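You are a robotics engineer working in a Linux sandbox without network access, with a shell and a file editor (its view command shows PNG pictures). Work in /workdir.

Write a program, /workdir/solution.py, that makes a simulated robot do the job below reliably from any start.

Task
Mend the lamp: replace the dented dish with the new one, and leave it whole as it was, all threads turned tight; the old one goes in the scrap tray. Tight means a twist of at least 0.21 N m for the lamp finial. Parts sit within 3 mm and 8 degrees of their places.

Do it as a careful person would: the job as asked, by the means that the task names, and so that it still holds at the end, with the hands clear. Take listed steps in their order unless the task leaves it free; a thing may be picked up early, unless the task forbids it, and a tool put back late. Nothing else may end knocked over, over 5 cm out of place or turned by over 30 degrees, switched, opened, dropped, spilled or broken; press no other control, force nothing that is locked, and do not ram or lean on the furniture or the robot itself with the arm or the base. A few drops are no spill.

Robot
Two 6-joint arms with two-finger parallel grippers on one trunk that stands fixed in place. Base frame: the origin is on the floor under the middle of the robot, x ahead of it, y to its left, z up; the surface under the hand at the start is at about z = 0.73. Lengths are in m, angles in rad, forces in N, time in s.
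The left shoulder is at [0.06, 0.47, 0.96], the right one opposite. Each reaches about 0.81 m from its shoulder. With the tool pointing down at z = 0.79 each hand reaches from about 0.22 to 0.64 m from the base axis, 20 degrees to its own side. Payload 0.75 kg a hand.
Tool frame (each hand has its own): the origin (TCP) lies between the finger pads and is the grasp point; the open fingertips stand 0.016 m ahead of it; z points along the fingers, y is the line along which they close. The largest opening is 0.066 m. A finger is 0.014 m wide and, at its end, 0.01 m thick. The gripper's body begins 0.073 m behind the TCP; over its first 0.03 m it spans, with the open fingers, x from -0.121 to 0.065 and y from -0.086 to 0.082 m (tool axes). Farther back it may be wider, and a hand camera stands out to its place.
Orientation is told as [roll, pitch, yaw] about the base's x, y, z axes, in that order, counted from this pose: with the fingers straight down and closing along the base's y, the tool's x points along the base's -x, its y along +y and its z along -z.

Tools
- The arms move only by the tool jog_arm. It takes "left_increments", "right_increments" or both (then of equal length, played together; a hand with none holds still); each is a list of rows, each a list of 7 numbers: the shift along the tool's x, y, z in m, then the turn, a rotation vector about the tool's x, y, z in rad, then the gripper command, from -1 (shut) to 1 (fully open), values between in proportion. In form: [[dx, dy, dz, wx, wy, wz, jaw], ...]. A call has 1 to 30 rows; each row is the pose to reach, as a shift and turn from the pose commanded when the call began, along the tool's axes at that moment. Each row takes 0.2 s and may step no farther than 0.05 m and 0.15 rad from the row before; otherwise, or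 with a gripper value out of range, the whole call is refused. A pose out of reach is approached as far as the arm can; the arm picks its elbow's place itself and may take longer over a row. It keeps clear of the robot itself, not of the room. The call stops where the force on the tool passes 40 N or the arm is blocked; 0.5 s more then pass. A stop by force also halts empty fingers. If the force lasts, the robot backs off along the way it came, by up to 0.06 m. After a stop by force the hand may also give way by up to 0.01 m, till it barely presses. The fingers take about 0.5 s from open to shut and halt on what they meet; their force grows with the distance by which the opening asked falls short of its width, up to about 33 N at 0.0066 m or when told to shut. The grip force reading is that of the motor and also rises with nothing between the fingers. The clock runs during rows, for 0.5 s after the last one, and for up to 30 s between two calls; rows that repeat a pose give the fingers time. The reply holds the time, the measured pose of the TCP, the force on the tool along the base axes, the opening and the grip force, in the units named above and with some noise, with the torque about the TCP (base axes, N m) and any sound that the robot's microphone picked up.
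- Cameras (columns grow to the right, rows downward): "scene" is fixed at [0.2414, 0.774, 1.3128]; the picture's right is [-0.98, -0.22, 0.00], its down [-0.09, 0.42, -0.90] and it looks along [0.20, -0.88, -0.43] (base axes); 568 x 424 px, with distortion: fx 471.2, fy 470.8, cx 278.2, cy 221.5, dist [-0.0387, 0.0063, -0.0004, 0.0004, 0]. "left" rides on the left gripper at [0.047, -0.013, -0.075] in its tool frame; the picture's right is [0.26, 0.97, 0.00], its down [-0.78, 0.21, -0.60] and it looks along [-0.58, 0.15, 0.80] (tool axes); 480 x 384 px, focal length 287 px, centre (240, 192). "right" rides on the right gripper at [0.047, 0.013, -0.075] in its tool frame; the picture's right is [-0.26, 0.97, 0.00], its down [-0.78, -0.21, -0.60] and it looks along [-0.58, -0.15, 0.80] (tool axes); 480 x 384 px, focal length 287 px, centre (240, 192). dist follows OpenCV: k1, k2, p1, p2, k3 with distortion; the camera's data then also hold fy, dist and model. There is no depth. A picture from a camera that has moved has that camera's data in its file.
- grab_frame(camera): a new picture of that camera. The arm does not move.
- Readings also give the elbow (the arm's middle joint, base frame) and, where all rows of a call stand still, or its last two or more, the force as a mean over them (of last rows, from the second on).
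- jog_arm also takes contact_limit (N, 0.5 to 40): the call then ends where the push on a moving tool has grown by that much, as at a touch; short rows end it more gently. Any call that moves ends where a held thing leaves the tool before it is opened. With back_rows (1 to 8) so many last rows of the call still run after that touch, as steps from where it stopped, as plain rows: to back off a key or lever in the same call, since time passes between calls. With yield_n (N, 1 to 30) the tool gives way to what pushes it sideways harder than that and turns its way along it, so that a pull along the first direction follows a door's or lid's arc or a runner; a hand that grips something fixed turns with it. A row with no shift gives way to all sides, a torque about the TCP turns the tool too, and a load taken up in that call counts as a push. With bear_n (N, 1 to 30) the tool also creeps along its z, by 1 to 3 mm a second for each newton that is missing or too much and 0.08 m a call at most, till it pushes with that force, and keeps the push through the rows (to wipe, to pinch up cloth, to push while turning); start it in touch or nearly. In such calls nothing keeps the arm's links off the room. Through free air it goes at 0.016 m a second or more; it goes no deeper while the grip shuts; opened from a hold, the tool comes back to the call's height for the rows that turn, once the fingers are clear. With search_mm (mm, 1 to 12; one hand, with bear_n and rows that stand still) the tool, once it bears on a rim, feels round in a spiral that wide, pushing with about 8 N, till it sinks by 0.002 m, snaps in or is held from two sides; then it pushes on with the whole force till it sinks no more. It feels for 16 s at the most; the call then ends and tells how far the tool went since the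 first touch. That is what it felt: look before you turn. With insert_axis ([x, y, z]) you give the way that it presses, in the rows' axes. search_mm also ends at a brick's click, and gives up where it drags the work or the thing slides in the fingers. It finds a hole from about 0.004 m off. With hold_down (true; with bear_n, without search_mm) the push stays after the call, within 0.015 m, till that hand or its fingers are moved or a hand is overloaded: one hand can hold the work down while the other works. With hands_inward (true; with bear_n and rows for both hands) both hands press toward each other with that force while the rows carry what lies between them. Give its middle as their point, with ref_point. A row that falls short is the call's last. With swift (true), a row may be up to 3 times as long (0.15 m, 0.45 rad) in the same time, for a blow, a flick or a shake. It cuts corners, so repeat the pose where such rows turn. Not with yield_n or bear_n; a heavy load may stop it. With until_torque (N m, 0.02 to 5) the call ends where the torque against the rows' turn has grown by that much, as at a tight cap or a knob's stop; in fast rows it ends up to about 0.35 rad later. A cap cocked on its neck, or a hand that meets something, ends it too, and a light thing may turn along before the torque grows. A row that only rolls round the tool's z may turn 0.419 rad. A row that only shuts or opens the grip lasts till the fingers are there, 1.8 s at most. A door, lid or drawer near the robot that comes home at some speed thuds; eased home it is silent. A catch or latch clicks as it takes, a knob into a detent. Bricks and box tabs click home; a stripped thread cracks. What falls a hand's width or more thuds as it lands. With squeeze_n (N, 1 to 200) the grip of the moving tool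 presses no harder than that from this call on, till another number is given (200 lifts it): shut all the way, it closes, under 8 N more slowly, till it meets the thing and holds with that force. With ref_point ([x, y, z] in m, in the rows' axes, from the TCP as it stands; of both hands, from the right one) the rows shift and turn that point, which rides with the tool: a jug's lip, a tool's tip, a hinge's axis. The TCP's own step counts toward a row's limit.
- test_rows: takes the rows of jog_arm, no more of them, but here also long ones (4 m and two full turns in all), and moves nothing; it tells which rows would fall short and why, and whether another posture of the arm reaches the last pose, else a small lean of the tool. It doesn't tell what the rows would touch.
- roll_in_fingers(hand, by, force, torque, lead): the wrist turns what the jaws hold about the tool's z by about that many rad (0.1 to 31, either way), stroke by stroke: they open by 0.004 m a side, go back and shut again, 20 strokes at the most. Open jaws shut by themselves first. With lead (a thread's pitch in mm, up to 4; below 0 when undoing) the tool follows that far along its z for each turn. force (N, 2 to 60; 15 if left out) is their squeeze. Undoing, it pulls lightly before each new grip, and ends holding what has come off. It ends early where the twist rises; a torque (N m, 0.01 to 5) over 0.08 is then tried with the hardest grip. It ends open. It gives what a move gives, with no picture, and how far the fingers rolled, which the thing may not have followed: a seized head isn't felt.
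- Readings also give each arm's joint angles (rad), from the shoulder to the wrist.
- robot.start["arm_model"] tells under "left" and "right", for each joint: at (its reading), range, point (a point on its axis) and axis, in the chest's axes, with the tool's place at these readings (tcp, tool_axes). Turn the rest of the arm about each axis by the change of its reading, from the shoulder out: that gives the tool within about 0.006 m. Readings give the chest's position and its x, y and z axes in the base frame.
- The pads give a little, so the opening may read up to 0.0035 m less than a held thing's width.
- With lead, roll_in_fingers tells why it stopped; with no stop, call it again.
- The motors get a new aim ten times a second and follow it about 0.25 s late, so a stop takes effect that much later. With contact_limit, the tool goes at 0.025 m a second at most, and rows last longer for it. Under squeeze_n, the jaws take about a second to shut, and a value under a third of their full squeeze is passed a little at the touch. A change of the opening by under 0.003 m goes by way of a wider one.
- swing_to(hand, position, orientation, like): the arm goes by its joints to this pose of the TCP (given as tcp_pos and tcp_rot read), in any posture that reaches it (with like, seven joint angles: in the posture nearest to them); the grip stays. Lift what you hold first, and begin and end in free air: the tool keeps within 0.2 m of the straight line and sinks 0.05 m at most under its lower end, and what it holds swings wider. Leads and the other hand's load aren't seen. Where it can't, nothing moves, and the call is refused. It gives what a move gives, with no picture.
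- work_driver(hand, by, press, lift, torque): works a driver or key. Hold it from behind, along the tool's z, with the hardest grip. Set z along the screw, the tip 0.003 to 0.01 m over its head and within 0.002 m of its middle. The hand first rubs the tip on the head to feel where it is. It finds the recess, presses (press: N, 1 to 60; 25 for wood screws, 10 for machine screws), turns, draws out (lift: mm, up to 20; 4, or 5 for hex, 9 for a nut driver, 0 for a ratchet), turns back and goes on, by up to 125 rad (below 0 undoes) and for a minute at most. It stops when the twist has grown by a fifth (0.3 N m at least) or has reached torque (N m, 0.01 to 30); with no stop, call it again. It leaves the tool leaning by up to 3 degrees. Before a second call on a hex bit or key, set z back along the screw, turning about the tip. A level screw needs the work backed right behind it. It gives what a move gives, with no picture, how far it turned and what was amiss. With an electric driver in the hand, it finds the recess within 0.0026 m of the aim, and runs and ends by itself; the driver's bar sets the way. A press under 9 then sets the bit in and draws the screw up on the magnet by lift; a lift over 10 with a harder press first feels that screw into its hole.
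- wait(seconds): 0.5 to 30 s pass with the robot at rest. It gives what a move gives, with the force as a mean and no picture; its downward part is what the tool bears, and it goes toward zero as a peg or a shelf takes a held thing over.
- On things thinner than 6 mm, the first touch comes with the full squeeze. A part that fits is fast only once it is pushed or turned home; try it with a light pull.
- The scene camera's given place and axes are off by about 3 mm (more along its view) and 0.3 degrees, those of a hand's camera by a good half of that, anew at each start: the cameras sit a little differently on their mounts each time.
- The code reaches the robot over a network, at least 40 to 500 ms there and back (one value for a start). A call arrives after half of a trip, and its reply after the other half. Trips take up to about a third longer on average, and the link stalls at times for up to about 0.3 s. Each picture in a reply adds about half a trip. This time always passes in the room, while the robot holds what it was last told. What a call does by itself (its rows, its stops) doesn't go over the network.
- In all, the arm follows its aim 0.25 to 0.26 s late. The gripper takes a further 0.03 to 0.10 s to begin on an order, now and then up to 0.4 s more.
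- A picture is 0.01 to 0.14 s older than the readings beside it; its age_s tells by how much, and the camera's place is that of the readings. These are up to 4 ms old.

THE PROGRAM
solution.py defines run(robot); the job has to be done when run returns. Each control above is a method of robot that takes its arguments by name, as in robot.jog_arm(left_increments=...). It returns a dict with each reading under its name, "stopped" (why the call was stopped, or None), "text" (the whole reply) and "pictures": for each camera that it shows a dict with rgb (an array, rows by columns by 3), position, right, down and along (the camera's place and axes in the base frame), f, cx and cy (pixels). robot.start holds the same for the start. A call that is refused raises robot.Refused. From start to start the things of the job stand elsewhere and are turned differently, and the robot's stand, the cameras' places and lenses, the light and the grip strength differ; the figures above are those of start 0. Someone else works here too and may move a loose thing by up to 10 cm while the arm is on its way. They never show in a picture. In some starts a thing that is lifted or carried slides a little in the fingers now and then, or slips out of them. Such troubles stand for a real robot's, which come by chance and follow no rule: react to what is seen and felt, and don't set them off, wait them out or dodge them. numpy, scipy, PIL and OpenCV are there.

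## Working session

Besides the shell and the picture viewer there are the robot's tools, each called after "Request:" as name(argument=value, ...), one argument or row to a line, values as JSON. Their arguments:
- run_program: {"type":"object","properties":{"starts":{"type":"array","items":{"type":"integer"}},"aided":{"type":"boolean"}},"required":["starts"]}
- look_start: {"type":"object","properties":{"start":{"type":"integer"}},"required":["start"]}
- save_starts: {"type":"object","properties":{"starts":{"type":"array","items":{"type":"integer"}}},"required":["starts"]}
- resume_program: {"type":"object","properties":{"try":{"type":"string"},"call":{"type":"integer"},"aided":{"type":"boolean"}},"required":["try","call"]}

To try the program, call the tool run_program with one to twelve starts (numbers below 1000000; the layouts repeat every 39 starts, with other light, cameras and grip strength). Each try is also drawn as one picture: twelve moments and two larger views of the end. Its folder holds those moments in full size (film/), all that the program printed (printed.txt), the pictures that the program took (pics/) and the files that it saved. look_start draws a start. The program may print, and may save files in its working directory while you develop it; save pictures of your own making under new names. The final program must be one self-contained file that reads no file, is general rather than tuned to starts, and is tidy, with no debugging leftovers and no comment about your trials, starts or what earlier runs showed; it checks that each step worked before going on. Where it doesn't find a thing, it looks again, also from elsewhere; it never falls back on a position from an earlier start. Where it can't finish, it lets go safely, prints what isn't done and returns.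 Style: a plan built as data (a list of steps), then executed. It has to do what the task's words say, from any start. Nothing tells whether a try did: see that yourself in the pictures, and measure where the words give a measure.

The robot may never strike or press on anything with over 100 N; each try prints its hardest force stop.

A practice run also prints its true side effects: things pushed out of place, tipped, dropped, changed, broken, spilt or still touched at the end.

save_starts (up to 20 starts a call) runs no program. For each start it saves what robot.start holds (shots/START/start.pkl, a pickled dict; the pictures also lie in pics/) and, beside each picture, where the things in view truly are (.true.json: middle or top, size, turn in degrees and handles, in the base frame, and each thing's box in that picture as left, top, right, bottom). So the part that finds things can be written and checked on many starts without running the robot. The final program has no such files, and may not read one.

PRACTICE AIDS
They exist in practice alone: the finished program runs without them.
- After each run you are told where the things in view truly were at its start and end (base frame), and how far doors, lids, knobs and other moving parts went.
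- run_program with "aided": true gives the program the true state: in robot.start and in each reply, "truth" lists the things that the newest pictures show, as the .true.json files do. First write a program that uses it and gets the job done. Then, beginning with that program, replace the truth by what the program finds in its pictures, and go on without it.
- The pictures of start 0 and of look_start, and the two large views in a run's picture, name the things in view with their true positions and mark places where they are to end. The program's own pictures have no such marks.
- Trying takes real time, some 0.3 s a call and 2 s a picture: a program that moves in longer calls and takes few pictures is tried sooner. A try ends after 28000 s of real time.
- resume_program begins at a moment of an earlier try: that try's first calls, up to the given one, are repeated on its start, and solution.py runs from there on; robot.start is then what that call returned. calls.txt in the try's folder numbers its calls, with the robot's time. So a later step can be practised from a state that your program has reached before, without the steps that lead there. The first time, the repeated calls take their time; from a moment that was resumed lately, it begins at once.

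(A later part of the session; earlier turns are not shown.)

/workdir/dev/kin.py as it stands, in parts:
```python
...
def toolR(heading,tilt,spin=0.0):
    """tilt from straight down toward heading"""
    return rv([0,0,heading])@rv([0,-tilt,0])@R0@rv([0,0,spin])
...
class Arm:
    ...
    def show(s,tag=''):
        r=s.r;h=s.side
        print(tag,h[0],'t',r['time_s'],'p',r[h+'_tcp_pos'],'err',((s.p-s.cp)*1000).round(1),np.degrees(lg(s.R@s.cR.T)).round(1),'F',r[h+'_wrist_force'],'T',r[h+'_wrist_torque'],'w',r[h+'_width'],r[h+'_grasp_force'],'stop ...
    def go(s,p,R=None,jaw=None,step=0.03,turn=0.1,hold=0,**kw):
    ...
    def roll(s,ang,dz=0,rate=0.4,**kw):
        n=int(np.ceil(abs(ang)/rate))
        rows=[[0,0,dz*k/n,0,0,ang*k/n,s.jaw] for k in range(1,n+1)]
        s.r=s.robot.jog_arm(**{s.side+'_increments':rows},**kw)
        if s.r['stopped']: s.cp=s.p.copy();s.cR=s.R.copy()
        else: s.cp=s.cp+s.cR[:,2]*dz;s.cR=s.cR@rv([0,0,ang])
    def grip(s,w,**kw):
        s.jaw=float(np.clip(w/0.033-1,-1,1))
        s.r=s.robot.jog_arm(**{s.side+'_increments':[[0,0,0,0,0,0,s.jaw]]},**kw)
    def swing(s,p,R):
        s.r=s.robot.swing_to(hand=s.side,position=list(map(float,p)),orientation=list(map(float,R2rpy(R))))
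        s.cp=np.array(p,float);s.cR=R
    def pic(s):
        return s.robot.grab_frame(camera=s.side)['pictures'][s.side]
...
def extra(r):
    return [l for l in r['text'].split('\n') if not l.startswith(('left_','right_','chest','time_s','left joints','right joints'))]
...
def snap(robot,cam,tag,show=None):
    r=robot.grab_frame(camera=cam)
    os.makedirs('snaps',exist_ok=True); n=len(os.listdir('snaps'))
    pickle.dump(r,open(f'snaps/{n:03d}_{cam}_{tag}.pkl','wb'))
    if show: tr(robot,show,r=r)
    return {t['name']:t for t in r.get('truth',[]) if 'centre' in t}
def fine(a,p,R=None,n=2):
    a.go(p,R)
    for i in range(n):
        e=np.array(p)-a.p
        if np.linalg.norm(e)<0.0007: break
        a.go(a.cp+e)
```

View /workdir/dev/s.png

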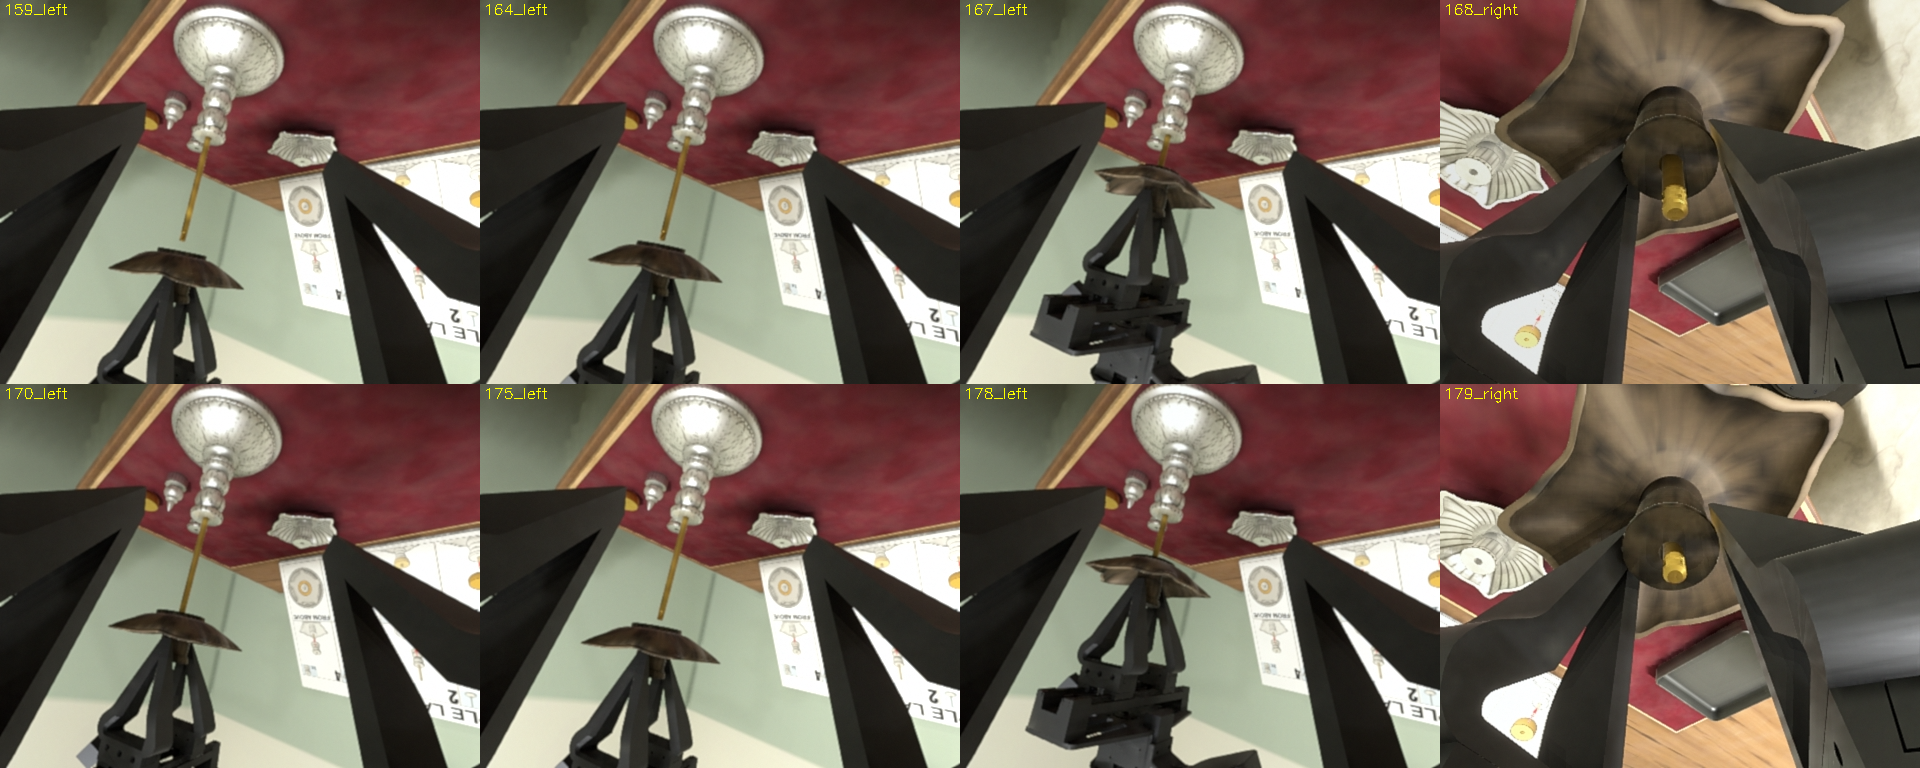

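```bash
cd /workdir; cat > solution.py <<'E'
import sys; sys.path.insert(0,'/workdir/dev')
from kin import *
import time
def run(robot):
    a=Arm(robot,'right'); t0=time.time(); a.jaw=-1
    N=['lamp finial','lamp foot']
    p0=a.p.copy()
    a.go(a.cp+[0,0,0.025],step=0.01);a.show('up');T=snap(robot,'right','fin_up',N)
    a.r=robot.jog_arm(right_increments=[[0,0,0,0,0,0,-1]]*5,bear_n=3,search_mm=5);a.show('search');print(extra(a.r))
    a.cp=a.p.copy();a.cR=a.R.copy();snap(robot,'right','fin_on',N)
    for i in range(9):
        if i: a.grip(0.04);a.roll(-2.8-a.q[6]);a.grip(0,squeeze_n=20)
        a.roll(2.8-a.q[6],0.0009,rate=0.3,until_torque=0.15);a.show('turn');print(extra(a.r),a.q[6]);snap(robot,'right','fin',N)
        if a.r['stopped']: break
    a.grip(0.04);a.roll(-1.0-a.q[6]);a.grip(0,squeeze_n=200)
    a.r=robot.jog_arm(right_increments=[[0,0,0,0,0,0,-1]]*8,bear_n=12,hold_down=True);a.show('bear');print(extra(a.r))
    for i in range(14):
        a.r=robot.jog_arm(right_increments=[[0,0,0,0,0,0.06,-1]]*3,bear_n=12);a.show('tight');print(extra(a.r),a.q[6]);snap(robot,'right','tight',N)
    print(time.time()-t0)
E
```

```text
(no output)
```

Request:
resume_program(
  try="runs/007_start0",
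  call=69,
  aided=true,
)

```text
start 0: the program ran to its end; ended at 425 s after 68 calls; force stops 0; side effects: ol collar is still touched; ol finial is still touched; picture: runs/011_start0/film.png
truly, at the start (base frame, m): lamp foot middle [0.403, -0.126, 0.847], turned -45.0 degrees; long stem middle [0.403, -0.126, 0.818], turned -45.0 degrees; dish middle [0.57, -0.162, 0.765], turned -94.0 degrees; short stem middle [0.403, -0.126, 0.905], turned -45.0 degrees; lotus collar middle [0.403, -0.126, 0.932], turned -45.0 degrees; lamp finial middle [0.403, -0.126, 0.967], turned -45.0 degrees; dented dish middle [0.403, -0.126, 0.867], turned -45.0 degrees; scrap tray top [0.512, 0.16, 0.749], turned -90.0 degrees; red work board middle [0.499, -0.115, 0.737], turned -90.0 degrees; scrap tray middle [0.512, 0.16, 0.757], turned -90.0 degrees
truly, at the end (base frame, m): lamp foot middle [0.393, -0.119, 0.847], turned -37.0 degrees; long stem middle [0.393, -0.119, 0.818], turned -38.0 degrees; dish middle [0.57, -0.162, 0.765], turned -94.0 degrees; short stem middle [0.393, -0.119, 0.905], turned -39.0 degrees; lotus collar middle [0.392, -0.118, 0.932], turned -149.0 degrees; lamp finial middle [0.393, -0.119, 0.967], turned -5.0 degrees; dented dish middle [0.393, -0.119, 0.867], turned -41.0 degrees; scrap tray top [0.512, 0.16, 0.749], turned -90.0 degrees; red work board middle [0.499, -0.115, 0.737], turned -90.0 degrees; scrap tray middle [0.512, 0.16, 0.757], turned -90.0 degrees; leaflet middle [0.814, -0.133, 0.863], turned -90.0 degrees
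tilt 0 
tight r t 407.8 p [0.3964, -0.1187, 0.9554] err [ 1.8  0.1 -0.1] [  0.9  -1.8 -18.6] F [1.3, 0.8, 15.2] T [-0.06, -0.01, 0.18] w 0.0283 33.2 stop None
[] -0.668
      lamp foot [0.393, -0.119, 0.847] yaw -37.0 tilt 0 
      lamp finial [0.393, -0.119, 0.967] yaw 13.0 tilt 0 
tight r t 409.9 p [0.3964, -0.1187, 0.9554] err [ 1.8  0.1 -0.1] [  1.  -2. -22.] F [3.6, 2.7, 15.9] T [-0.06, 0.03, 0.17] w 0.0283 33.3 stop None
[] -0.607
      lamp foot [0.393, -0.119, 0.847] yaw -37.0 tilt 0 
      lamp finial [0.393, -0.119, 0.967] yaw 9.0 tilt 0 
tight r t 411.8 p [0.3964, -0.1187, 0.9554] err [ 1.8  0.1 -0.1] [  1.1  -2.1 -25.3] F [-0.7, -1.8, 12.8] T [-0.04, -0.24, 0.25] w 0.0283 32.5 stop None
[] -0.553
      lamp foot [0.393, -0.119, 0.847] yaw -37.0 tilt 0 
      lamp finial [0.393, -0.119, 0.967] yaw 6.0 tilt 0 
tight r t 413.8 p [0.3965, -0.1186, 0.9553] err [ 1.9  0.2 -0.2] [  1.2  -2.3 -28.5] F [2.9, 1.3, 17.3] T [-0.23, -0.09, 0.25] w 0.0283 32.9 stop None
[] -0.497
      lamp foot [0.393, -0.119, 0.847] yaw -37.0 tilt 0 
      lamp finial [0.393, -0.119, 0.967] yaw 3.0 tilt 0 
tight r t 415.8 p [0.3965, -0.1186, 0.9553] err [ 1.9  0.2 -0.2] [  1.2  -2.5 -31.8] F [-1.2, -1.8, 13.4] T [0.0, -0.26, 0.2] w 0.0283 32.8 stop None
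[] -0.438
      lamp foot [0.393, -0.119, 0.847] yaw -37.0 tilt 0 
      lamp finial [0.393, -0.119, 0.967] yaw 0.0 tilt 0 
tight r t 417.8 p [0.3966, -0.1186, 0.9552] err [ 2.   0.2 -0.3] [  1.2  -2.6 -35.2] F [1.0, 0.7, 16.4] T [-0.2, -0.05, 0.22] w 0.0283 32.8 stop None
[] -0.379
      lamp foot [0.393, -0.119, 0.847] yaw -37.0 tilt 0 
      lamp finial [0.393, -0.119, 0.967] yaw -3.0 tilt 0 
tight r t 419.9 p [0.3967, -0.118, 0.9554] err [ 2.1  0.8 -0.1] [  1.3  -2.7 -37.9] F [-2.0, -2.8, 10.7] T [-0.07, -0.37, 0.36] w 0.0283 33.2 stop None
[] -0.332
      lamp foot [0.393, -0.119, 0.847] yaw -37.0 tilt 0 
      lamp finial [0.393, -0.119, 0.967] yaw -4.0 tilt 0 
tight r t 421.9 p [0.397, -0.1174, 0.9554] err [ 2.4  1.4 -0.1] [  1.6  -2.9 -41.2] F [4.6, 3.9, 17.2] T [-0.31, -0.2, 0.36] w 0.0283 33.1 stop None
[] -0.272
      lamp foot [0.393, -0.119, 0.847] yaw -37.0 tilt 0 
      lamp finial [0.393, -0.119, 0.967] yaw -4.0 tilt 0 
tight r t 423.9 p [0.3972, -0.1171, 0.9555] err [2.6 1.7 0. ] [  1.6  -3.3 -44.4] F [0.4, -0.5, 11.0] T [-0.27, -0.42, 0.44] w 0.0278 33.3 stop None
[] -0.215
      lamp foot [0.393, -0.119, 0.847] yaw -37.0 tilt 0 
      lamp finial [0.393, -0.119, 0.967] yaw -5.0 tilt 0 
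307.29866909980774
```

```bash
cd /workdir; cat $(ls -d runs/* | tail -1)/printed.txt | cut -c1-210 | sed 's/err \[[^]]*\] \[[^]]*\]//' | tr -s ' ' | awk '/^ lamp/{printf "%s",$0;next}{printf "\n%s",$0}' | sed 's/lamp finial/fin/;s/lamp foot/foot/'
```

```text
up r t 288.1 p [0.3952, -0.1249, 0.9878] F [-0.9, -1.9, -5.2] T [0.19, -0.15, -0.01] w 0.0283 12.8 stop None foot [0.392, -0.124, 0.847] yaw -27.0 tilt 0  fin [0.392, -0.125, 0.995] yaw 15.0 tilt 3 
search r t 309.0 p [0.3976, -0.1227, 0.9641] F [-5.4, -5.0, 3.0] T [0.1, -0.12, 0.01] w 0.0283 12.4 stop None
['the right tool went since the first touch: [0.0014, 0.0009, -0.0024]'] foot [0.393, -0.124, 0.847] yaw -28.0 tilt 0  fin [0.393, -0.124, 0.973] yaw 15.0 tilt 0 
turn r t 314.2 p [0.397, -0.1222, 0.962] F [1.2, 2.1, 7.4] T [-0.24, 0.09, 0.08] w 0.0283 16.7 stop None
[] 2.784 foot [0.393, -0.124, 0.847] yaw -28.0 tilt 0  fin [0.393, -0.124, 0.972] yaw 54.0 tilt 0 
turn r t 326.4 p [0.3969, -0.1221, 0.9585] F [-1.5, 0.1, -0.4] T [-0.17, 0.1, 0.02] w 0.028 20.0 stop None
[] 2.786 foot [0.393, -0.124, 0.847] yaw -28.0 tilt 0  fin [0.393, -0.124, 0.971] yaw 94.0 tilt 0 
turn r t 338.1 p [0.3972, -0.122, 0.9571] F [-0.8, 0.0, -0.2] T [-0.08, 0.1, 0.0] w 0.0282 17.7 stop None
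[] 2.789 foot [0.393, -0.124, 0.847] yaw -28.0 tilt 0  fin [0.393, -0.124, 0.97] yaw 132.0 tilt 0 
turn r t 350.2 p [0.3972, -0.1218, 0.9558] F [-0.6, 0.8, 2.8] T [-0.06, 0.02, 0.04] w 0.0282 19.7 stop None
[] 2.784 foot [0.393, -0.124, 0.847] yaw -28.0 tilt 0  fin [0.393, -0.124, 0.969] yaw 170.0 tilt 0 
turn r t 362.7 p [0.3969, -0.1207, 0.9559] F [0.7, 1.4, -0.3] T [0.0, -0.01, 0.04] w 0.0283 18.1 stop None
[] 2.789 foot [0.393, -0.122, 0.847] yaw -29.0 tilt 0  fin [0.393, -0.123, 0.968] yaw -152.0 tilt 0 
turn r t 376.1 p [0.3969, -0.1199, 0.9557] F [0.5, 2.9, 2.7] T [0.05, 0.1, 0.02] w 0.0286 19.6 stop None
[] 2.787 foot [0.393, -0.122, 0.847] yaw -30.0 tilt 0  fin [0.393, -0.122, 0.968] yaw -110.0 tilt 0 
turn r t 388.6 p [0.3946, -0.1188, 0.9555] F [-3.0, -1.5, -0.3] T [0.12, -0.03, -0.07] w 0.0282 19.5 stop stopped in row 15 (right hand): the torque grew by the amount asked; the comma
['stopped in row 15 (right hand): the torque grew by the amount asked; the commanded pose is now the measured one'] 1.183 foot [0.393, -0.12, 0.847] yaw -36.0 tilt 0  fin [0.393, -0.12, 0.967] yaw 32.0 tilt 0 
bear r t 396.2 p [0.3961, -0.1193, 0.9557] F [2.3, 2.6, 15.3] T [-0.12, 0.2, -0.05] w 0.0283 32.8 stop None
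[]
tight r t 397.6 p [0.3961, -0.1192, 0.9557] F [-0.7, -0.1, 13.7] T [0.0, 0.0, 0.1] w 0.0283 32.9 stop None
[] -0.963 foot [0.393, -0.12, 0.847] yaw -36.0 tilt 0  fin [0.393, -0.12, 0.967] yaw 30.0 tilt 0 
tight r t 399.7 p [0.3962, -0.1191, 0.9557] F [-0.7, -1.7, 15.0] T [-0.09, 0.0, 0.06] w 0.0283 33.1 stop None
[] -0.904 foot [0.393, -0.12, 0.847] yaw -36.0 tilt 0  fin [0.393, -0.12, 0.967] yaw 26.0 tilt 0 
tight r t 401.7 p [0.3964, -0.119, 0.9555] F [-1.7, -1.6, 13.6] T [0.06, -0.17, 0.13] w 0.0283 33.2 stop None
[] -0.845 foot [0.393, -0.119, 0.847] yaw -37.0 tilt 0  fin [0.393, -0.119, 0.967] yaw 23.0 tilt 0 
tight r t 403.8 p [0.3964, -0.1189, 0.9555] F [1.5, 1.0, 15.8] T [-0.07, 0.07, 0.18] w 0.0283 33.3 stop None
[] -0.787 foot [0.393, -0.119, 0.847] yaw -37.0 tilt 0  fin [0.393, -0.119, 0.967] yaw 19.0 tilt 0 
tight r t 405.7 p [0.3964, -0.1188, 0.9554] F [1.3, 0.4, 15.9] T [-0.06, 0.01, 0.15] w 0.0283 32.9 stop None
[] -0.723 foot [0.393, -0.119, 0.847] yaw -37.0 tilt 0  fin [0.393, -0.119, 0.967] yaw 16.0 tilt 0 
tight r t 407.8 p [0.3964, -0.1187, 0.9554] F [1.3, 0.8, 15.2] T [-0.06, -0.01, 0.18] w 0.0283 33.2 stop None
[] -0.668 foot [0.393, -0.119, 0.847] yaw -37.0 tilt 0  fin [0.393, -0.119, 0.967] yaw 13.0 tilt 0 
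tight r t 409.9 p [0.3964, -0.1187, 0.9554] F [3.6, 2.7, 15.9] T [-0.06, 0.03, 0.17] w 0.0283 33.3 stop None
[] -0.607 foot [0.393, -0.119, 0.847] yaw -37.0 tilt 0  fin [0.393, -0.119, 0.967] yaw 9.0 tilt 0 
tight r t 411.8 p [0.3964, -0.1187, 0.9554] F [-0.7, -1.8, 12.8] T [-0.04, -0.24, 0.25] w 0.0283 32.5 stop None
[] -0.553 foot [0.393, -0.119, 0.847] yaw -37.0 tilt 0  fin [0.393, -0.119, 0.967] yaw 6.0 tilt 0 
tight r t 413.8 p [0.3965, -0.1186, 0.9553] F [2.9, 1.3, 17.3] T [-0.23, -0.09, 0.25] w 0.0283 32.9 stop None
[] -0.497 foot [0.393, -0.119, 0.847] yaw -37.0 tilt 0  fin [0.393, -0.119, 0.967] yaw 3.0 tilt 0 
tight r t 415.8 p [0.3965, -0.1186, 0.9553] F [-1.2, -1.8, 13.4] T [0.0, -0.26, 0.2] w 0.0283 32.8 stop None
[] -0.438 foot [0.393, -0.119, 0.847] yaw -37.0 tilt 0  fin [0.393, -0.119, 0.967] yaw 0.0 tilt 0 
tight r t 417.8 p [0.3966, -0.1186, 0.9552] F [1.0, 0.7, 16.4] T [-0.2, -0.05, 0.22] w 0.0283 32.8 stop None
[] -0.379 foot [0.393, -0.119, 0.847] yaw -37.0 tilt 0  fin [0.393, -0.119, 0.967] yaw -3.0 tilt 0 
tight r t 419.9 p [0.3967, -0.118, 0.9554] F [-2.0, -2.8, 10.7] T [-0.07, -0.37, 0.36] w 0.0283 33.2 stop None
[] -0.332 foot [0.393, -0.119, 0.847] yaw -37.0 tilt 0  fin [0.393, -0.119, 0.967] yaw -4.0 tilt 0 
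tight r t 421.9 p [0.397, -0.1174, 0.9554] F [4.6, 3.9, 17.2] T [-0.31, -0.2, 0.36] w 0.0283 33.1 stop None
[] -0.272 foot [0.393, -0.119, 0.847] yaw -37.0 tilt 0  fin [0.393, -0.119, 0.967] yaw -4.0 tilt 0 
tight r t 423.9 p [0.3972, -0.1171, 0.9555] F [0.4, -0.5, 11.0] T [-0.27, -0.42, 0.44] w 0.0278 33.3 stop None
[] -0.215 foot [0.393, -0.119, 0.847] yaw -37.0 tilt 0  fin [0.393, -0.119, 0.967] yaw -5.0 tilt 0 
307.29866909980774
```

```bash
cd /workdir; tail -1 runs/011_start0/calls.txt; cat > dev/pp.sh <<'E'
#!/bin/bash
cat ${1:-$(ls -d /workdir/runs/* | tail -1)}/printed.txt | cut -c1-230 | tr -s ' ' | awk '/^ (lamp|dent|dish|short|lotus)/{printf "%s",$0;next}{printf "\n%s",$0}' | sed 's/lamp finial/fin/;s/lamp foot/foot/'
E
chmod +x dev/pp.sh; cat > solution.py <<'E'
import sys; sys.path.insert(0,'/workdir/dev')
from kin import *
import time
def run(robot):
    a=Arm(robot,'right'); t0=time.time(); a.jaw=-1
    N=['lamp finial','lamp foot']
    a.grip(0.04);a.swing([0.3962,-0.119,0.963],a.R);fine(a,[0.3962,-0.119,0.961]);a.grip(0,squeeze_n=200);a.show()
    p=a.cp.copy()
    a.go(p+[0,0,0.05],step=0.005,hold=4);a.show('lifted');snap(robot,'right','lift',N)
    a.go(p+[0,0,0.02],step=0.005,hold=4);a.show('lower');snap(robot,'right','lift',N)
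    a.go(p,step=0.005,hold=4);a.show('down')
    a.r=robot.jog_arm(right_increments=[[0,0,0,0,0,0,-1]]*8,bear_n=15);a.show('bear');print(extra(a.r))
    for i in range(12):
        a.r=robot.jog_arm(right_increments=[[0,0,0,0,0,0.08,-1]]*4,bear_n=15);print(a.r['right_wrist_torque'],a.r['right_wrist_force'],a.r['right_width'],extra(a.r),a.q[6])
        if i%3==2: snap(robot,'right','tight',N)
    print(time.time()-t0)
E
```

```text
137 424.3 s grab_frame
```

Request:
resume_program(
  try="runs/011_start0",
  call=137,
  aided=true,
)

```text
start 0: the program ran to its end; ended at 471 s after 28 calls; force stops 0; side effects: ol finial is still touched; picture: runs/012_start0/film.png
truly, at the start (base frame, m): lamp foot middle [0.403, -0.126, 0.847], turned -45.0 degrees; long stem middle [0.403, -0.126, 0.818], turned -45.0 degrees; dish middle [0.57, -0.162, 0.765], turned -94.0 degrees; short stem middle [0.403, -0.126, 0.905], turned -45.0 degrees; lotus collar middle [0.403, -0.126, 0.932], turned -45.0 degrees; lamp finial middle [0.403, -0.126, 0.967], turned -45.0 degrees; dented dish middle [0.403, -0.126, 0.867], turned -45.0 degrees; scrap tray top [0.512, 0.16, 0.749], turned -90.0 degrees; red work board middle [0.499, -0.115, 0.737], turned -90.0 degrees; scrap tray middle [0.512, 0.16, 0.757], turned -90.0 degrees
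truly, at the end (base frame, m): lamp foot middle [0.395, -0.119, 0.847], turned -40.0 degrees; long stem middle [0.395, -0.119, 0.818], turned -43.0 degrees; dish middle [0.57, -0.162, 0.765], turned -94.0 degrees; short stem middle [0.394, -0.119, 0.905], turned -101.0 degrees; lotus collar middle [0.394, -0.118, 0.932], turned 63.0 degrees; lamp finial middle [0.395, -0.119, 0.967], turned -19.0 degrees; dented dish middle [0.395, -0.119, 0.867], turned -44.0 degrees; scrap tray top [0.512, 0.16, 0.749], turned -90.0 degrees; red work board middle [0.499, -0.115, 0.737], turned -90.0 degrees; scrap tray middle [0.512, 0.16, 0.757], turned -90.0 degrees; leaflet middle [0.814, -0.133, 0.863], turned -90.0 degrees
 r t 435.9 p [0.395, -0.1195, 0.9612] err [ -2.2  -1.3 -10.7] [-1.1  1.   0.2] F [-7.2, -7.3, 0.3] T [-0.09, -0.34, 0.0] w 0.0279 33.3 stop None
lifted r t 439.6 p [0.3954, -0.1207, 1.0016] err [ -1.8  -2.5 -20.3] [-2.1  1.8  0.1] F [-5.7, -5.7, -13.9] T [-0.02, 0.03, -0.01] w 0.0279 33.2 stop None
      lamp foot [0.393, -0.121, 0.887] yaw -36.0 tilt 0 
      lamp finial [0.393, -0.121, 1.007] yaw -13.0 tilt 0 
lower r t 442.9 p [0.3959, -0.1203, 0.9754] err [ -1.3  -2.1 -16.5] [-1.8  1.6  0.3] F [2.4, 1.7, -8.2] T [-0.16, 0.16, 0.03] w 0.0279 33.2 stop None
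      lamp foot [0.394, -0.12, 0.861] yaw -37.0 tilt 0 
      lamp finial [0.393, -0.12, 0.981] yaw -13.0 tilt 0 
down r t 445.9 p [0.3973, -0.12, 0.9611] err [  0.1  -1.8 -10.8] [-1.3  1.   0.2] F [6.1, 6.5, 3.1] T [-0.2, 0.18, 0.03] w 0.0279 32.3 stop None
bear r t 448.4 p [0.3973, -0.12, 0.9611] err [  0.1  -1.8 -10.8] [-1.3  0.9  0.2] F [6.7, 6.7, 6.1] T [-0.25, 0.16, 0.03] w 0.0279 33.5 stop None
[]
[-0.26, -0.02, 0.34] [4.3, 3.0, 5.0] 0.028 [] 0.185
[-0.25, 0.14, 0.28] [6.3, 5.3, 7.4] 0.028 [] 0.269
[-0.27, 0.13, 0.22] [7.1, 6.6, 7.3] 0.028 [] 0.349
      lamp foot [0.395, -0.119, 0.847] yaw -37.0 tilt 0 
      lamp finial [0.395, -0.119, 0.967] yaw -14.0 tilt 0 
[-0.16, 0.15, 0.28] [3.0, 2.4, 7.1] 0.0281 [] 0.422
[-0.1, 0.07, 0.32] [5.0, 3.8, 7.7] 0.028 [] 0.501
[-0.14, 0.12, 0.31] [2.7, 2.2, 6.0] 0.0281 [] 0.583
      lamp foot [0.395, -0.119, 0.847] yaw -38.0 tilt 0 
      lamp finial [0.395, -0.119, 0.967] yaw -15.0 tilt 0 
[-0.21, 0.21, 0.31] [3.7, 2.8, 8.7] 0.0281 [] 0.661
[-0.19, 0.19, 0.28] [3.0, 2.8, 8.3] 0.028 [] 0.745
[-0.18, 0.23, 0.29] [3.4, 1.9, 9.4] 0.028 [] 0.826
      lamp foot [0.395, -0.119, 0.847] yaw -38.0 tilt 0 
      lamp finial [0.395, -0.119, 0.967] yaw -16.0 tilt 0 
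[-0.02, 0.07, 0.32] [4.0, 2.4, 4.6] 0.0281 [] 0.899
[-0.29, 0.25, 0.33] [3.3, 2.7, 9.9] 0.0278 [] 0.977
[-0.21, 0.23, 0.38] [4.4, 2.4, 9.3] 0.0282 [] 1.056
      lamp foot [0.395, -0.119, 0.847] yaw -40.0 tilt 0 
      lamp finial [0.395, -0.119, 0.967] yaw -19.0 tilt 0 
76.50482034683228
```

```bash
cd /workdir; dev/pp.sh | head -8
```

```text
 r t 435.9 p [0.395, -0.1195, 0.9612] err [ -2.2 -1.3 -10.7] [-1.1 1. 0.2] F [-7.2, -7.3, 0.3] T [-0.09, -0.34, 0.0] w 0.0279 33.3 stop None
lifted r t 439.6 p [0.3954, -0.1207, 1.0016] err [ -1.8 -2.5 -20.3] [-2.1 1.8 0.1] F [-5.7, -5.7, -13.9] T [-0.02, 0.03, -0.01] w 0.0279 33.2 stop None foot [0.393, -0.121, 0.887] yaw -36.0 tilt 0  fin [0.393, -0.121, 1.007] yaw -13.0 tilt 0 
lower r t 442.9 p [0.3959, -0.1203, 0.9754] err [ -1.3 -2.1 -16.5] [-1.8 1.6 0.3] F [2.4, 1.7, -8.2] T [-0.16, 0.16, 0.03] w 0.0279 33.2 stop None foot [0.394, -0.12, 0.861] yaw -37.0 tilt 0  fin [0.393, -0.12, 0.981] yaw -13.0 tilt 0 
down r t 445.9 p [0.3973, -0.12, 0.9611] err [ 0.1 -1.8 -10.8] [-1.3 1. 0.2] F [6.1, 6.5, 3.1] T [-0.2, 0.18, 0.03] w 0.0279 32.3 stop None
bear r t 448.4 p [0.3973, -0.12, 0.9611] err [ 0.1 -1.8 -10.8] [-1.3 0.9 0.2] F [6.7, 6.7, 6.1] T [-0.25, 0.16, 0.03] w 0.0279 33.5 stop None
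[]
[-0.26, -0.02, 0.34] [4.3, 3.0, 5.0] 0.028 [] 0.185
```

```bash
cd /workdir; cat > solution.py <<'E'
import sys; sys.path.insert(0,'/workdir/dev')
from kin import *
import time
def run(robot):
    a=Arm(robot,'right'); t0=time.time()
    R=toolR(0.785,0); c=np.array([.403+.003,-.126+0.001,0])
    a.go(c+[0,0,1.04],R);fine(a,c+[0,0,0.9615]);a.pic()
    def st(tag):
        T={t['name']:t for t in a.r['truth'] if 'centre' in t}
        print(tag,'q6 %.1f'%np.degrees(a.q[6]),'rel',T['lamp finial']['yaw']-T['lamp foot']['yaw'],'foot',T['lamp foot']['yaw'],'col',T['lotus collar']['yaw'],'Tz',a.r['right_wrist_torque'][2],'Fz',a.r['right_wrist_force'][2],'z',a.p[2],a.r['right_width'],a.r['right_grasp_force'],extra(a.r)or'')
    def turn(d,n=3):
        a.r=robot.jog_arm(right_increments=[[0,0,0,0,0,d,-1]]*n)
    for d in (0.1,0.1,-0.1,-0.1):
        a.r=robot.jog_arm(right_increments=[[0,0,0,0,0,d,1]]*3);st('free')
    a.grip(0,squeeze_n=200);st('grip');a.pic()
    a.go(a.cp-[0,0,0.004]);st('push')
    for i in range(12): turn(-0.1);st('undo')
    for i in range(22): turn(0.1);st('do')
    for i in range(4): turn(-0.1);st('undo')
    print(a.r['text'])
    print(time.time()-t0)
E
```

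```text
(no output)
```

Request:
run_program(
  starts=[0,39],
  aided=true,
)

```text
start 0: the program ran to its end; ended at 72 s after 50 calls; force stops 0; side effects: ol finial is still touched; picture: runs/013_start0/film.png
truly, at the start (base frame, m): lamp foot middle [0.403, -0.126, 0.847], turned -45.0 degrees; long stem middle [0.403, -0.126, 0.818], turned -45.0 degrees; dish middle [0.57, -0.162, 0.765], turned -94.0 degrees; short stem middle [0.403, -0.126, 0.905], turned -45.0 degrees; lotus collar middle [0.403, -0.126, 0.932], turned -45.0 degrees; lamp finial middle [0.403, -0.126, 0.967], turned -45.0 degrees; dented dish middle [0.403, -0.126, 0.867], turned -45.0 degrees; scrap tray top [0.512, 0.16, 0.749], turned -90.0 degrees; red work board middle [0.499, -0.115, 0.737], turned -90.0 degrees; scrap tray middle [0.512, 0.16, 0.757], turned -90.0 degrees
truly, at the end (base frame, m): lamp foot middle [0.403, -0.125, 0.847], turned -46.0 degrees; long stem middle [0.403, -0.125, 0.818], turned -46.0 degrees; dish middle [0.57, -0.162, 0.765], turned -94.0 degrees; short stem middle [0.403, -0.125, 0.905], turned -46.0 degrees; lotus collar middle [0.403, -0.125, 0.932], turned -47.0 degrees; lamp finial middle [0.403, -0.125, 0.967], turned -55.0 degrees; dented dish middle [0.403, -0.125, 0.867], turned -46.0 degrees; scrap tray top [0.512, 0.16, 0.749], turned -90.0 degrees; red work board middle [0.499, -0.115, 0.737], turned -90.0 degrees; scrap tray middle [0.512, 0.16, 0.757], turned -90.0 degrees; leaflet middle [0.814, -0.133, 0.863], turned -90.0 degrees
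 foot -45.0 col -45.0 Tz 0.08 Fz 5.1 z 0.9585 0.0285 32.3 
do q6 -29.6 rel 31.0 foot -45.0 col -45.0 Tz 0.12 Fz 5.0 z 0.9585 0.0285 33.1 
do q6 -23.7 rel 25.0 foot -45.0 col -45.0 Tz 0.05 Fz 7.9 z 0.9584 0.0285 33.2 
do q6 -18.1 rel 19.0 foot -45.0 col -46.0 Tz 0.1 Fz 5.1 z 0.9584 0.0285 33.4 
do q6 -12.5 rel 14.0 foot -45.0 col -46.0 Tz 0.2 Fz 6.3 z 0.9584 0.0285 32.6 
do q6 -6.9 rel 9.0 foot -46.0 col -46.0 Tz 0.17 Fz 4.6 z 0.9584 0.0285 33.0 
do q6 -1.5 rel 4.0 foot -46.0 col -46.0 Tz 0.18 Fz 5.4 z 0.9584 0.0285 33.1 
do q6 4.1 rel 0.0 foot -46.0 col -46.0 Tz 0.26 Fz 4.0 z 0.9583 0.0285 32.6 
do q6 9.8 rel -2.0 foot -46.0 col -46.0 Tz 0.26 Fz 2.6 z 0.9581 0.0284 32.7 
do q6 15.1 rel -6.0 foot -46.0 col -46.0 Tz 0.35 Fz 2.6 z 0.9581 0.0284 33.4 
do q6 20.7 rel -8.0 foot -46.0 col -46.0 Tz 0.36 Fz 4.0 z 0.9579 0.0281 33.4 
do q6 26.8 rel -8.0 foot -46.0 col -47.0 Tz 0.29 Fz 6.3 z 0.9578 0.028 33.5 
do q6 32.4 rel -9.0 foot -46.0 col -47.0 Tz 0.35 Fz 5.9 z 0.9576 0.028 32.3 
do q6 38.3 rel -9.0 foot -46.0 col -47.0 Tz 0.29 Fz 2.2 z 0.9576 0.0282 33.3 
do q6 43.7 rel -10.0 foot -46.0 col -47.0 Tz 0.34 Fz 2.5 z 0.9577 0.028 33.2 
do q6 48.8 rel -10.0 foot -47.0 col -47.0 Tz 0.38 Fz 8.5 z 0.9576 0.028 33.4 
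do q6 55.4 rel -10.0 foot -47.0 col -48.0 Tz 0.35 Fz 3.3 z 0.9575 0.0281 33.1 
undo q6 54.2 rel -10.0 foot -47.0 col -48.0 Tz -0.31 Fz 6.9 z 0.9574 0.0281 33.2 
undo q6 47.7 rel -10.0 foot -47.0 col -48.0 Tz -0.22 Fz 4.1 z 0.9573 0.028 33.3 
undo q6 42.8 rel -10.0 foot -47.0 col -47.0 Tz -0.37 Fz 5.6 z 0.9572 0.0281 33.2 
undo q6 37.0 rel -9.0 foot -46.0 col -47.0 Tz -0.34 Fz 1.9 z 0.9571 0.0281 33.5 
time_s: 71.7
left_tcp_pos: [0.2774, 0.08, 1.0678]
left_tcp_rot: [0.014, 0.005, -0.004]
left_wrist_force: [0.0, -0.4, 0.4]
left_mean force: [-0.1, 0.08, -0.17]
left_wrist_torque: [0.0, 0.04, -0.01]
left_width: 0.066
left_grasp_force: 0.0
left_joint angles: [1.063, 0.326, 0.0, 1.101, -0.002, 1.73, 1.059]
left_elbow: [0.1315, 0.3366, 1.225]
right_tcp_pos: [0.4059, -0.1249, 0.9571]
right_tcp_rot: [-0.002, -0.005, 0.14]
right_wrist_force: [-2.9, -1.7, 1.9]
right_mean force: [-3.25, -2.39, 2.36]
right_wrist_torque: [-0.23, -0.09, -0.34]
right_width: 0.0281
right_grasp_force: 33.5
right_joint angles: [0.785, 0.478, 0.0, 1.234, -0.005, 1.428, 0.646]
right_elbow: [0.1954, -0.3359, 1.1996]
right joints allow a turn about the tool's z of: [2.443, -3.665]
chest position: [0.0, -0.0, 0.96]
chest axes: [[1.0, 0.0, 0.0], [0.0, 1.0, 0.0], [0.0, 0.0, 1.0]]
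122.31839323043823

start 39: the program ran to its end; ended at 56 s after 49 calls; force stops 0; side effects: ol finial is still touched; picture: runs/013_start39/film.png
truly, at the start (base frame, m): lamp foot middle [0.403, -0.126, 0.847], turned -45.0 degrees; long stem middle [0.403, -0.126, 0.818], turned -45.0 degrees; dish middle [0.57, -0.162, 0.765], turned -94.0 degrees; short stem middle [0.403, -0.126, 0.905], turned -45.0 degrees; lotus collar middle [0.403, -0.126, 0.932], turned -45.0 degrees; lamp finial middle [0.403, -0.126, 0.967], turned -45.0 degrees; dented dish middle [0.403, -0.126, 0.867], turned -45.0 degrees; scrap tray top [0.512, 0.161, 0.749], turned -90.0 degrees; scrap tray middle [0.512, 0.161, 0.757], turned -90.0 degrees; red work board middle [0.499, -0.115, 0.737], turned -90.0 degrees
truly, at the end (base frame, m): lamp foot middle [0.404, -0.124, 0.847], turned -50.0 degrees; long stem middle [0.404, -0.124, 0.818], turned -50.0 degrees; dish middle [0.57, -0.162, 0.765], turned -94.0 degrees; short stem middle [0.404, -0.124, 0.905], turned -50.0 degrees; lotus collar middle [0.404, -0.124, 0.932], turned -50.0 degrees; lamp finial middle [0.404, -0.124, 0.967], turned -54.0 degrees; dented dish middle [0.404, -0.124, 0.867], turned -50.0 degrees; scrap tray top [0.512, 0.161, 0.749], turned -90.0 degrees; red work board middle [0.499, -0.114, 0.737], turned -90.0 degrees; scrap tray middle [0.512, 0.161, 0.757], turned -90.0 degrees; leaflet middle [0.814, -0.133, 0.863], turned -90.0 degrees
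ot -47.0 col -46.0 Tz 0.08 Fz 3.7 z 0.9572 0.028 33.1 
do q6 -29.8 rel 33.0 foot -47.0 col -46.0 Tz 0.13 Fz 0.5 z 0.9572 0.028 32.7 
do q6 -24.1 rel 27.0 foot -47.0 col -47.0 Tz 0.1 Fz 0.3 z 0.9571 0.0283 32.2 
do q6 -18.6 rel 22.0 foot -47.0 col -47.0 Tz 0.12 Fz 4.1 z 0.9571 0.0283 33.2 
do q6 -12.6 rel 16.0 foot -47.0 col -47.0 Tz 0.16 Fz 4.2 z 0.9571 0.0283 32.5 
do q6 -7.0 rel 10.0 foot -47.0 col -47.0 Tz 0.21 Fz 4.8 z 0.957 0.0283 32.6 
do q6 -1.7 rel 6.0 foot -48.0 col -47.0 Tz 0.21 Fz 5.3 z 0.957 0.0283 32.6 
do q6 4.0 rel 0.0 foot -48.0 col -47.0 Tz 0.23 Fz 4.8 z 0.957 0.0283 32.8 
do q6 9.7 rel -4.0 foot -48.0 col -47.0 Tz 0.29 Fz 5.9 z 0.9569 0.0283 33.0 
do q6 15.4 rel -7.0 foot -48.0 col -48.0 Tz 0.3 Fz 1.7 z 0.9569 0.0285 32.8 
do q6 20.6 rel -9.0 foot -48.0 col -48.0 Tz 0.32 Fz 2.6 z 0.9569 0.0285 33.0 
do q6 26.5 rel -12.0 foot -48.0 col -48.0 Tz 0.36 Fz 1.3 z 0.9568 0.0284 32.5 
do q6 32.0 rel -12.0 foot -49.0 col -49.0 Tz 0.35 Fz 1.0 z 0.9567 0.0285 33.2 
do q6 37.8 rel -13.0 foot -49.0 col -49.0 Tz 0.35 Fz 7.9 z 0.9565 0.0284 32.7 
do q6 43.8 rel -13.0 foot -50.0 col -50.0 Tz 0.32 Fz 4.4 z 0.9565 0.0284 33.7 
do q6 49.3 rel -13.0 foot -50.0 col -50.0 Tz 0.31 Fz 6.3 z 0.9564 0.0284 32.9 
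do q6 54.5 rel -14.0 foot -51.0 col -51.0 Tz 0.4 Fz 3.2 z 0.9563 0.0284 33.2 
undo q6 53.1 rel -13.0 foot -51.0 col -51.0 Tz -0.27 Fz 7.2 z 0.9562 0.0284 33.1 
undo q6 47.9 rel -12.0 foot -51.0 col -51.0 Tz -0.36 Fz 7.1 z 0.9562 0.0284 33.0 
undo q6 42.3 rel -10.0 foot -50.0 col -50.0 Tz -0.32 Fz 7.8 z 0.9561 0.0284 33.2 
undo q6 36.2 rel -4.0 foot -50.0 col -50.0 Tz -0.26 Fz 0.3 z 0.9562 0.0284 33.2 
time_s: 55.6
left_tcp_pos: [0.2768, 0.082, 1.0675]
left_tcp_rot: [0.009, 0.009, -0.002]
left_wrist_force: [-0.3, -0.5, 0.6]
left_mean force: [0.34, -0.38, 0.1]
left_wrist_torque: [0.04, 0.03, 0.0]
left_width: 0.066
left_grasp_force: 0.0
left_joint angles: [1.059, 0.316, 0.0, 1.119, 0.003, 1.719, 1.058]
left_elbow: [0.1346, 0.3413, 1.2274]
right_tcp_pos: [0.4061, -0.1243, 0.9562]
right_tcp_rot: [0.003, -0.003, 0.152]
right_wrist_force: [-3.1, -2.2, 0.3]
right_mean force: [-2.75, -1.84, 1.41]
right_wrist_torque: [-0.05, 0.0, -0.26]
right_width: 0.0284
right_grasp_force: 33.2
right_joint angles: [0.784, 0.48, 0.0, 1.232, 0.002, 1.424, 0.632]
right_elbow: [0.196, -0.3394, 1.1971]
right joints allow a turn about the tool's z of: [2.443, -3.665]
chest position: [0.0001, -0.0, 0.9601]
chest axes: [[1.0, 0.0, 0.0], [0.0, 1.0, 0.0], [0.0, 0.0, 1.0]]
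97.12209391593933
```

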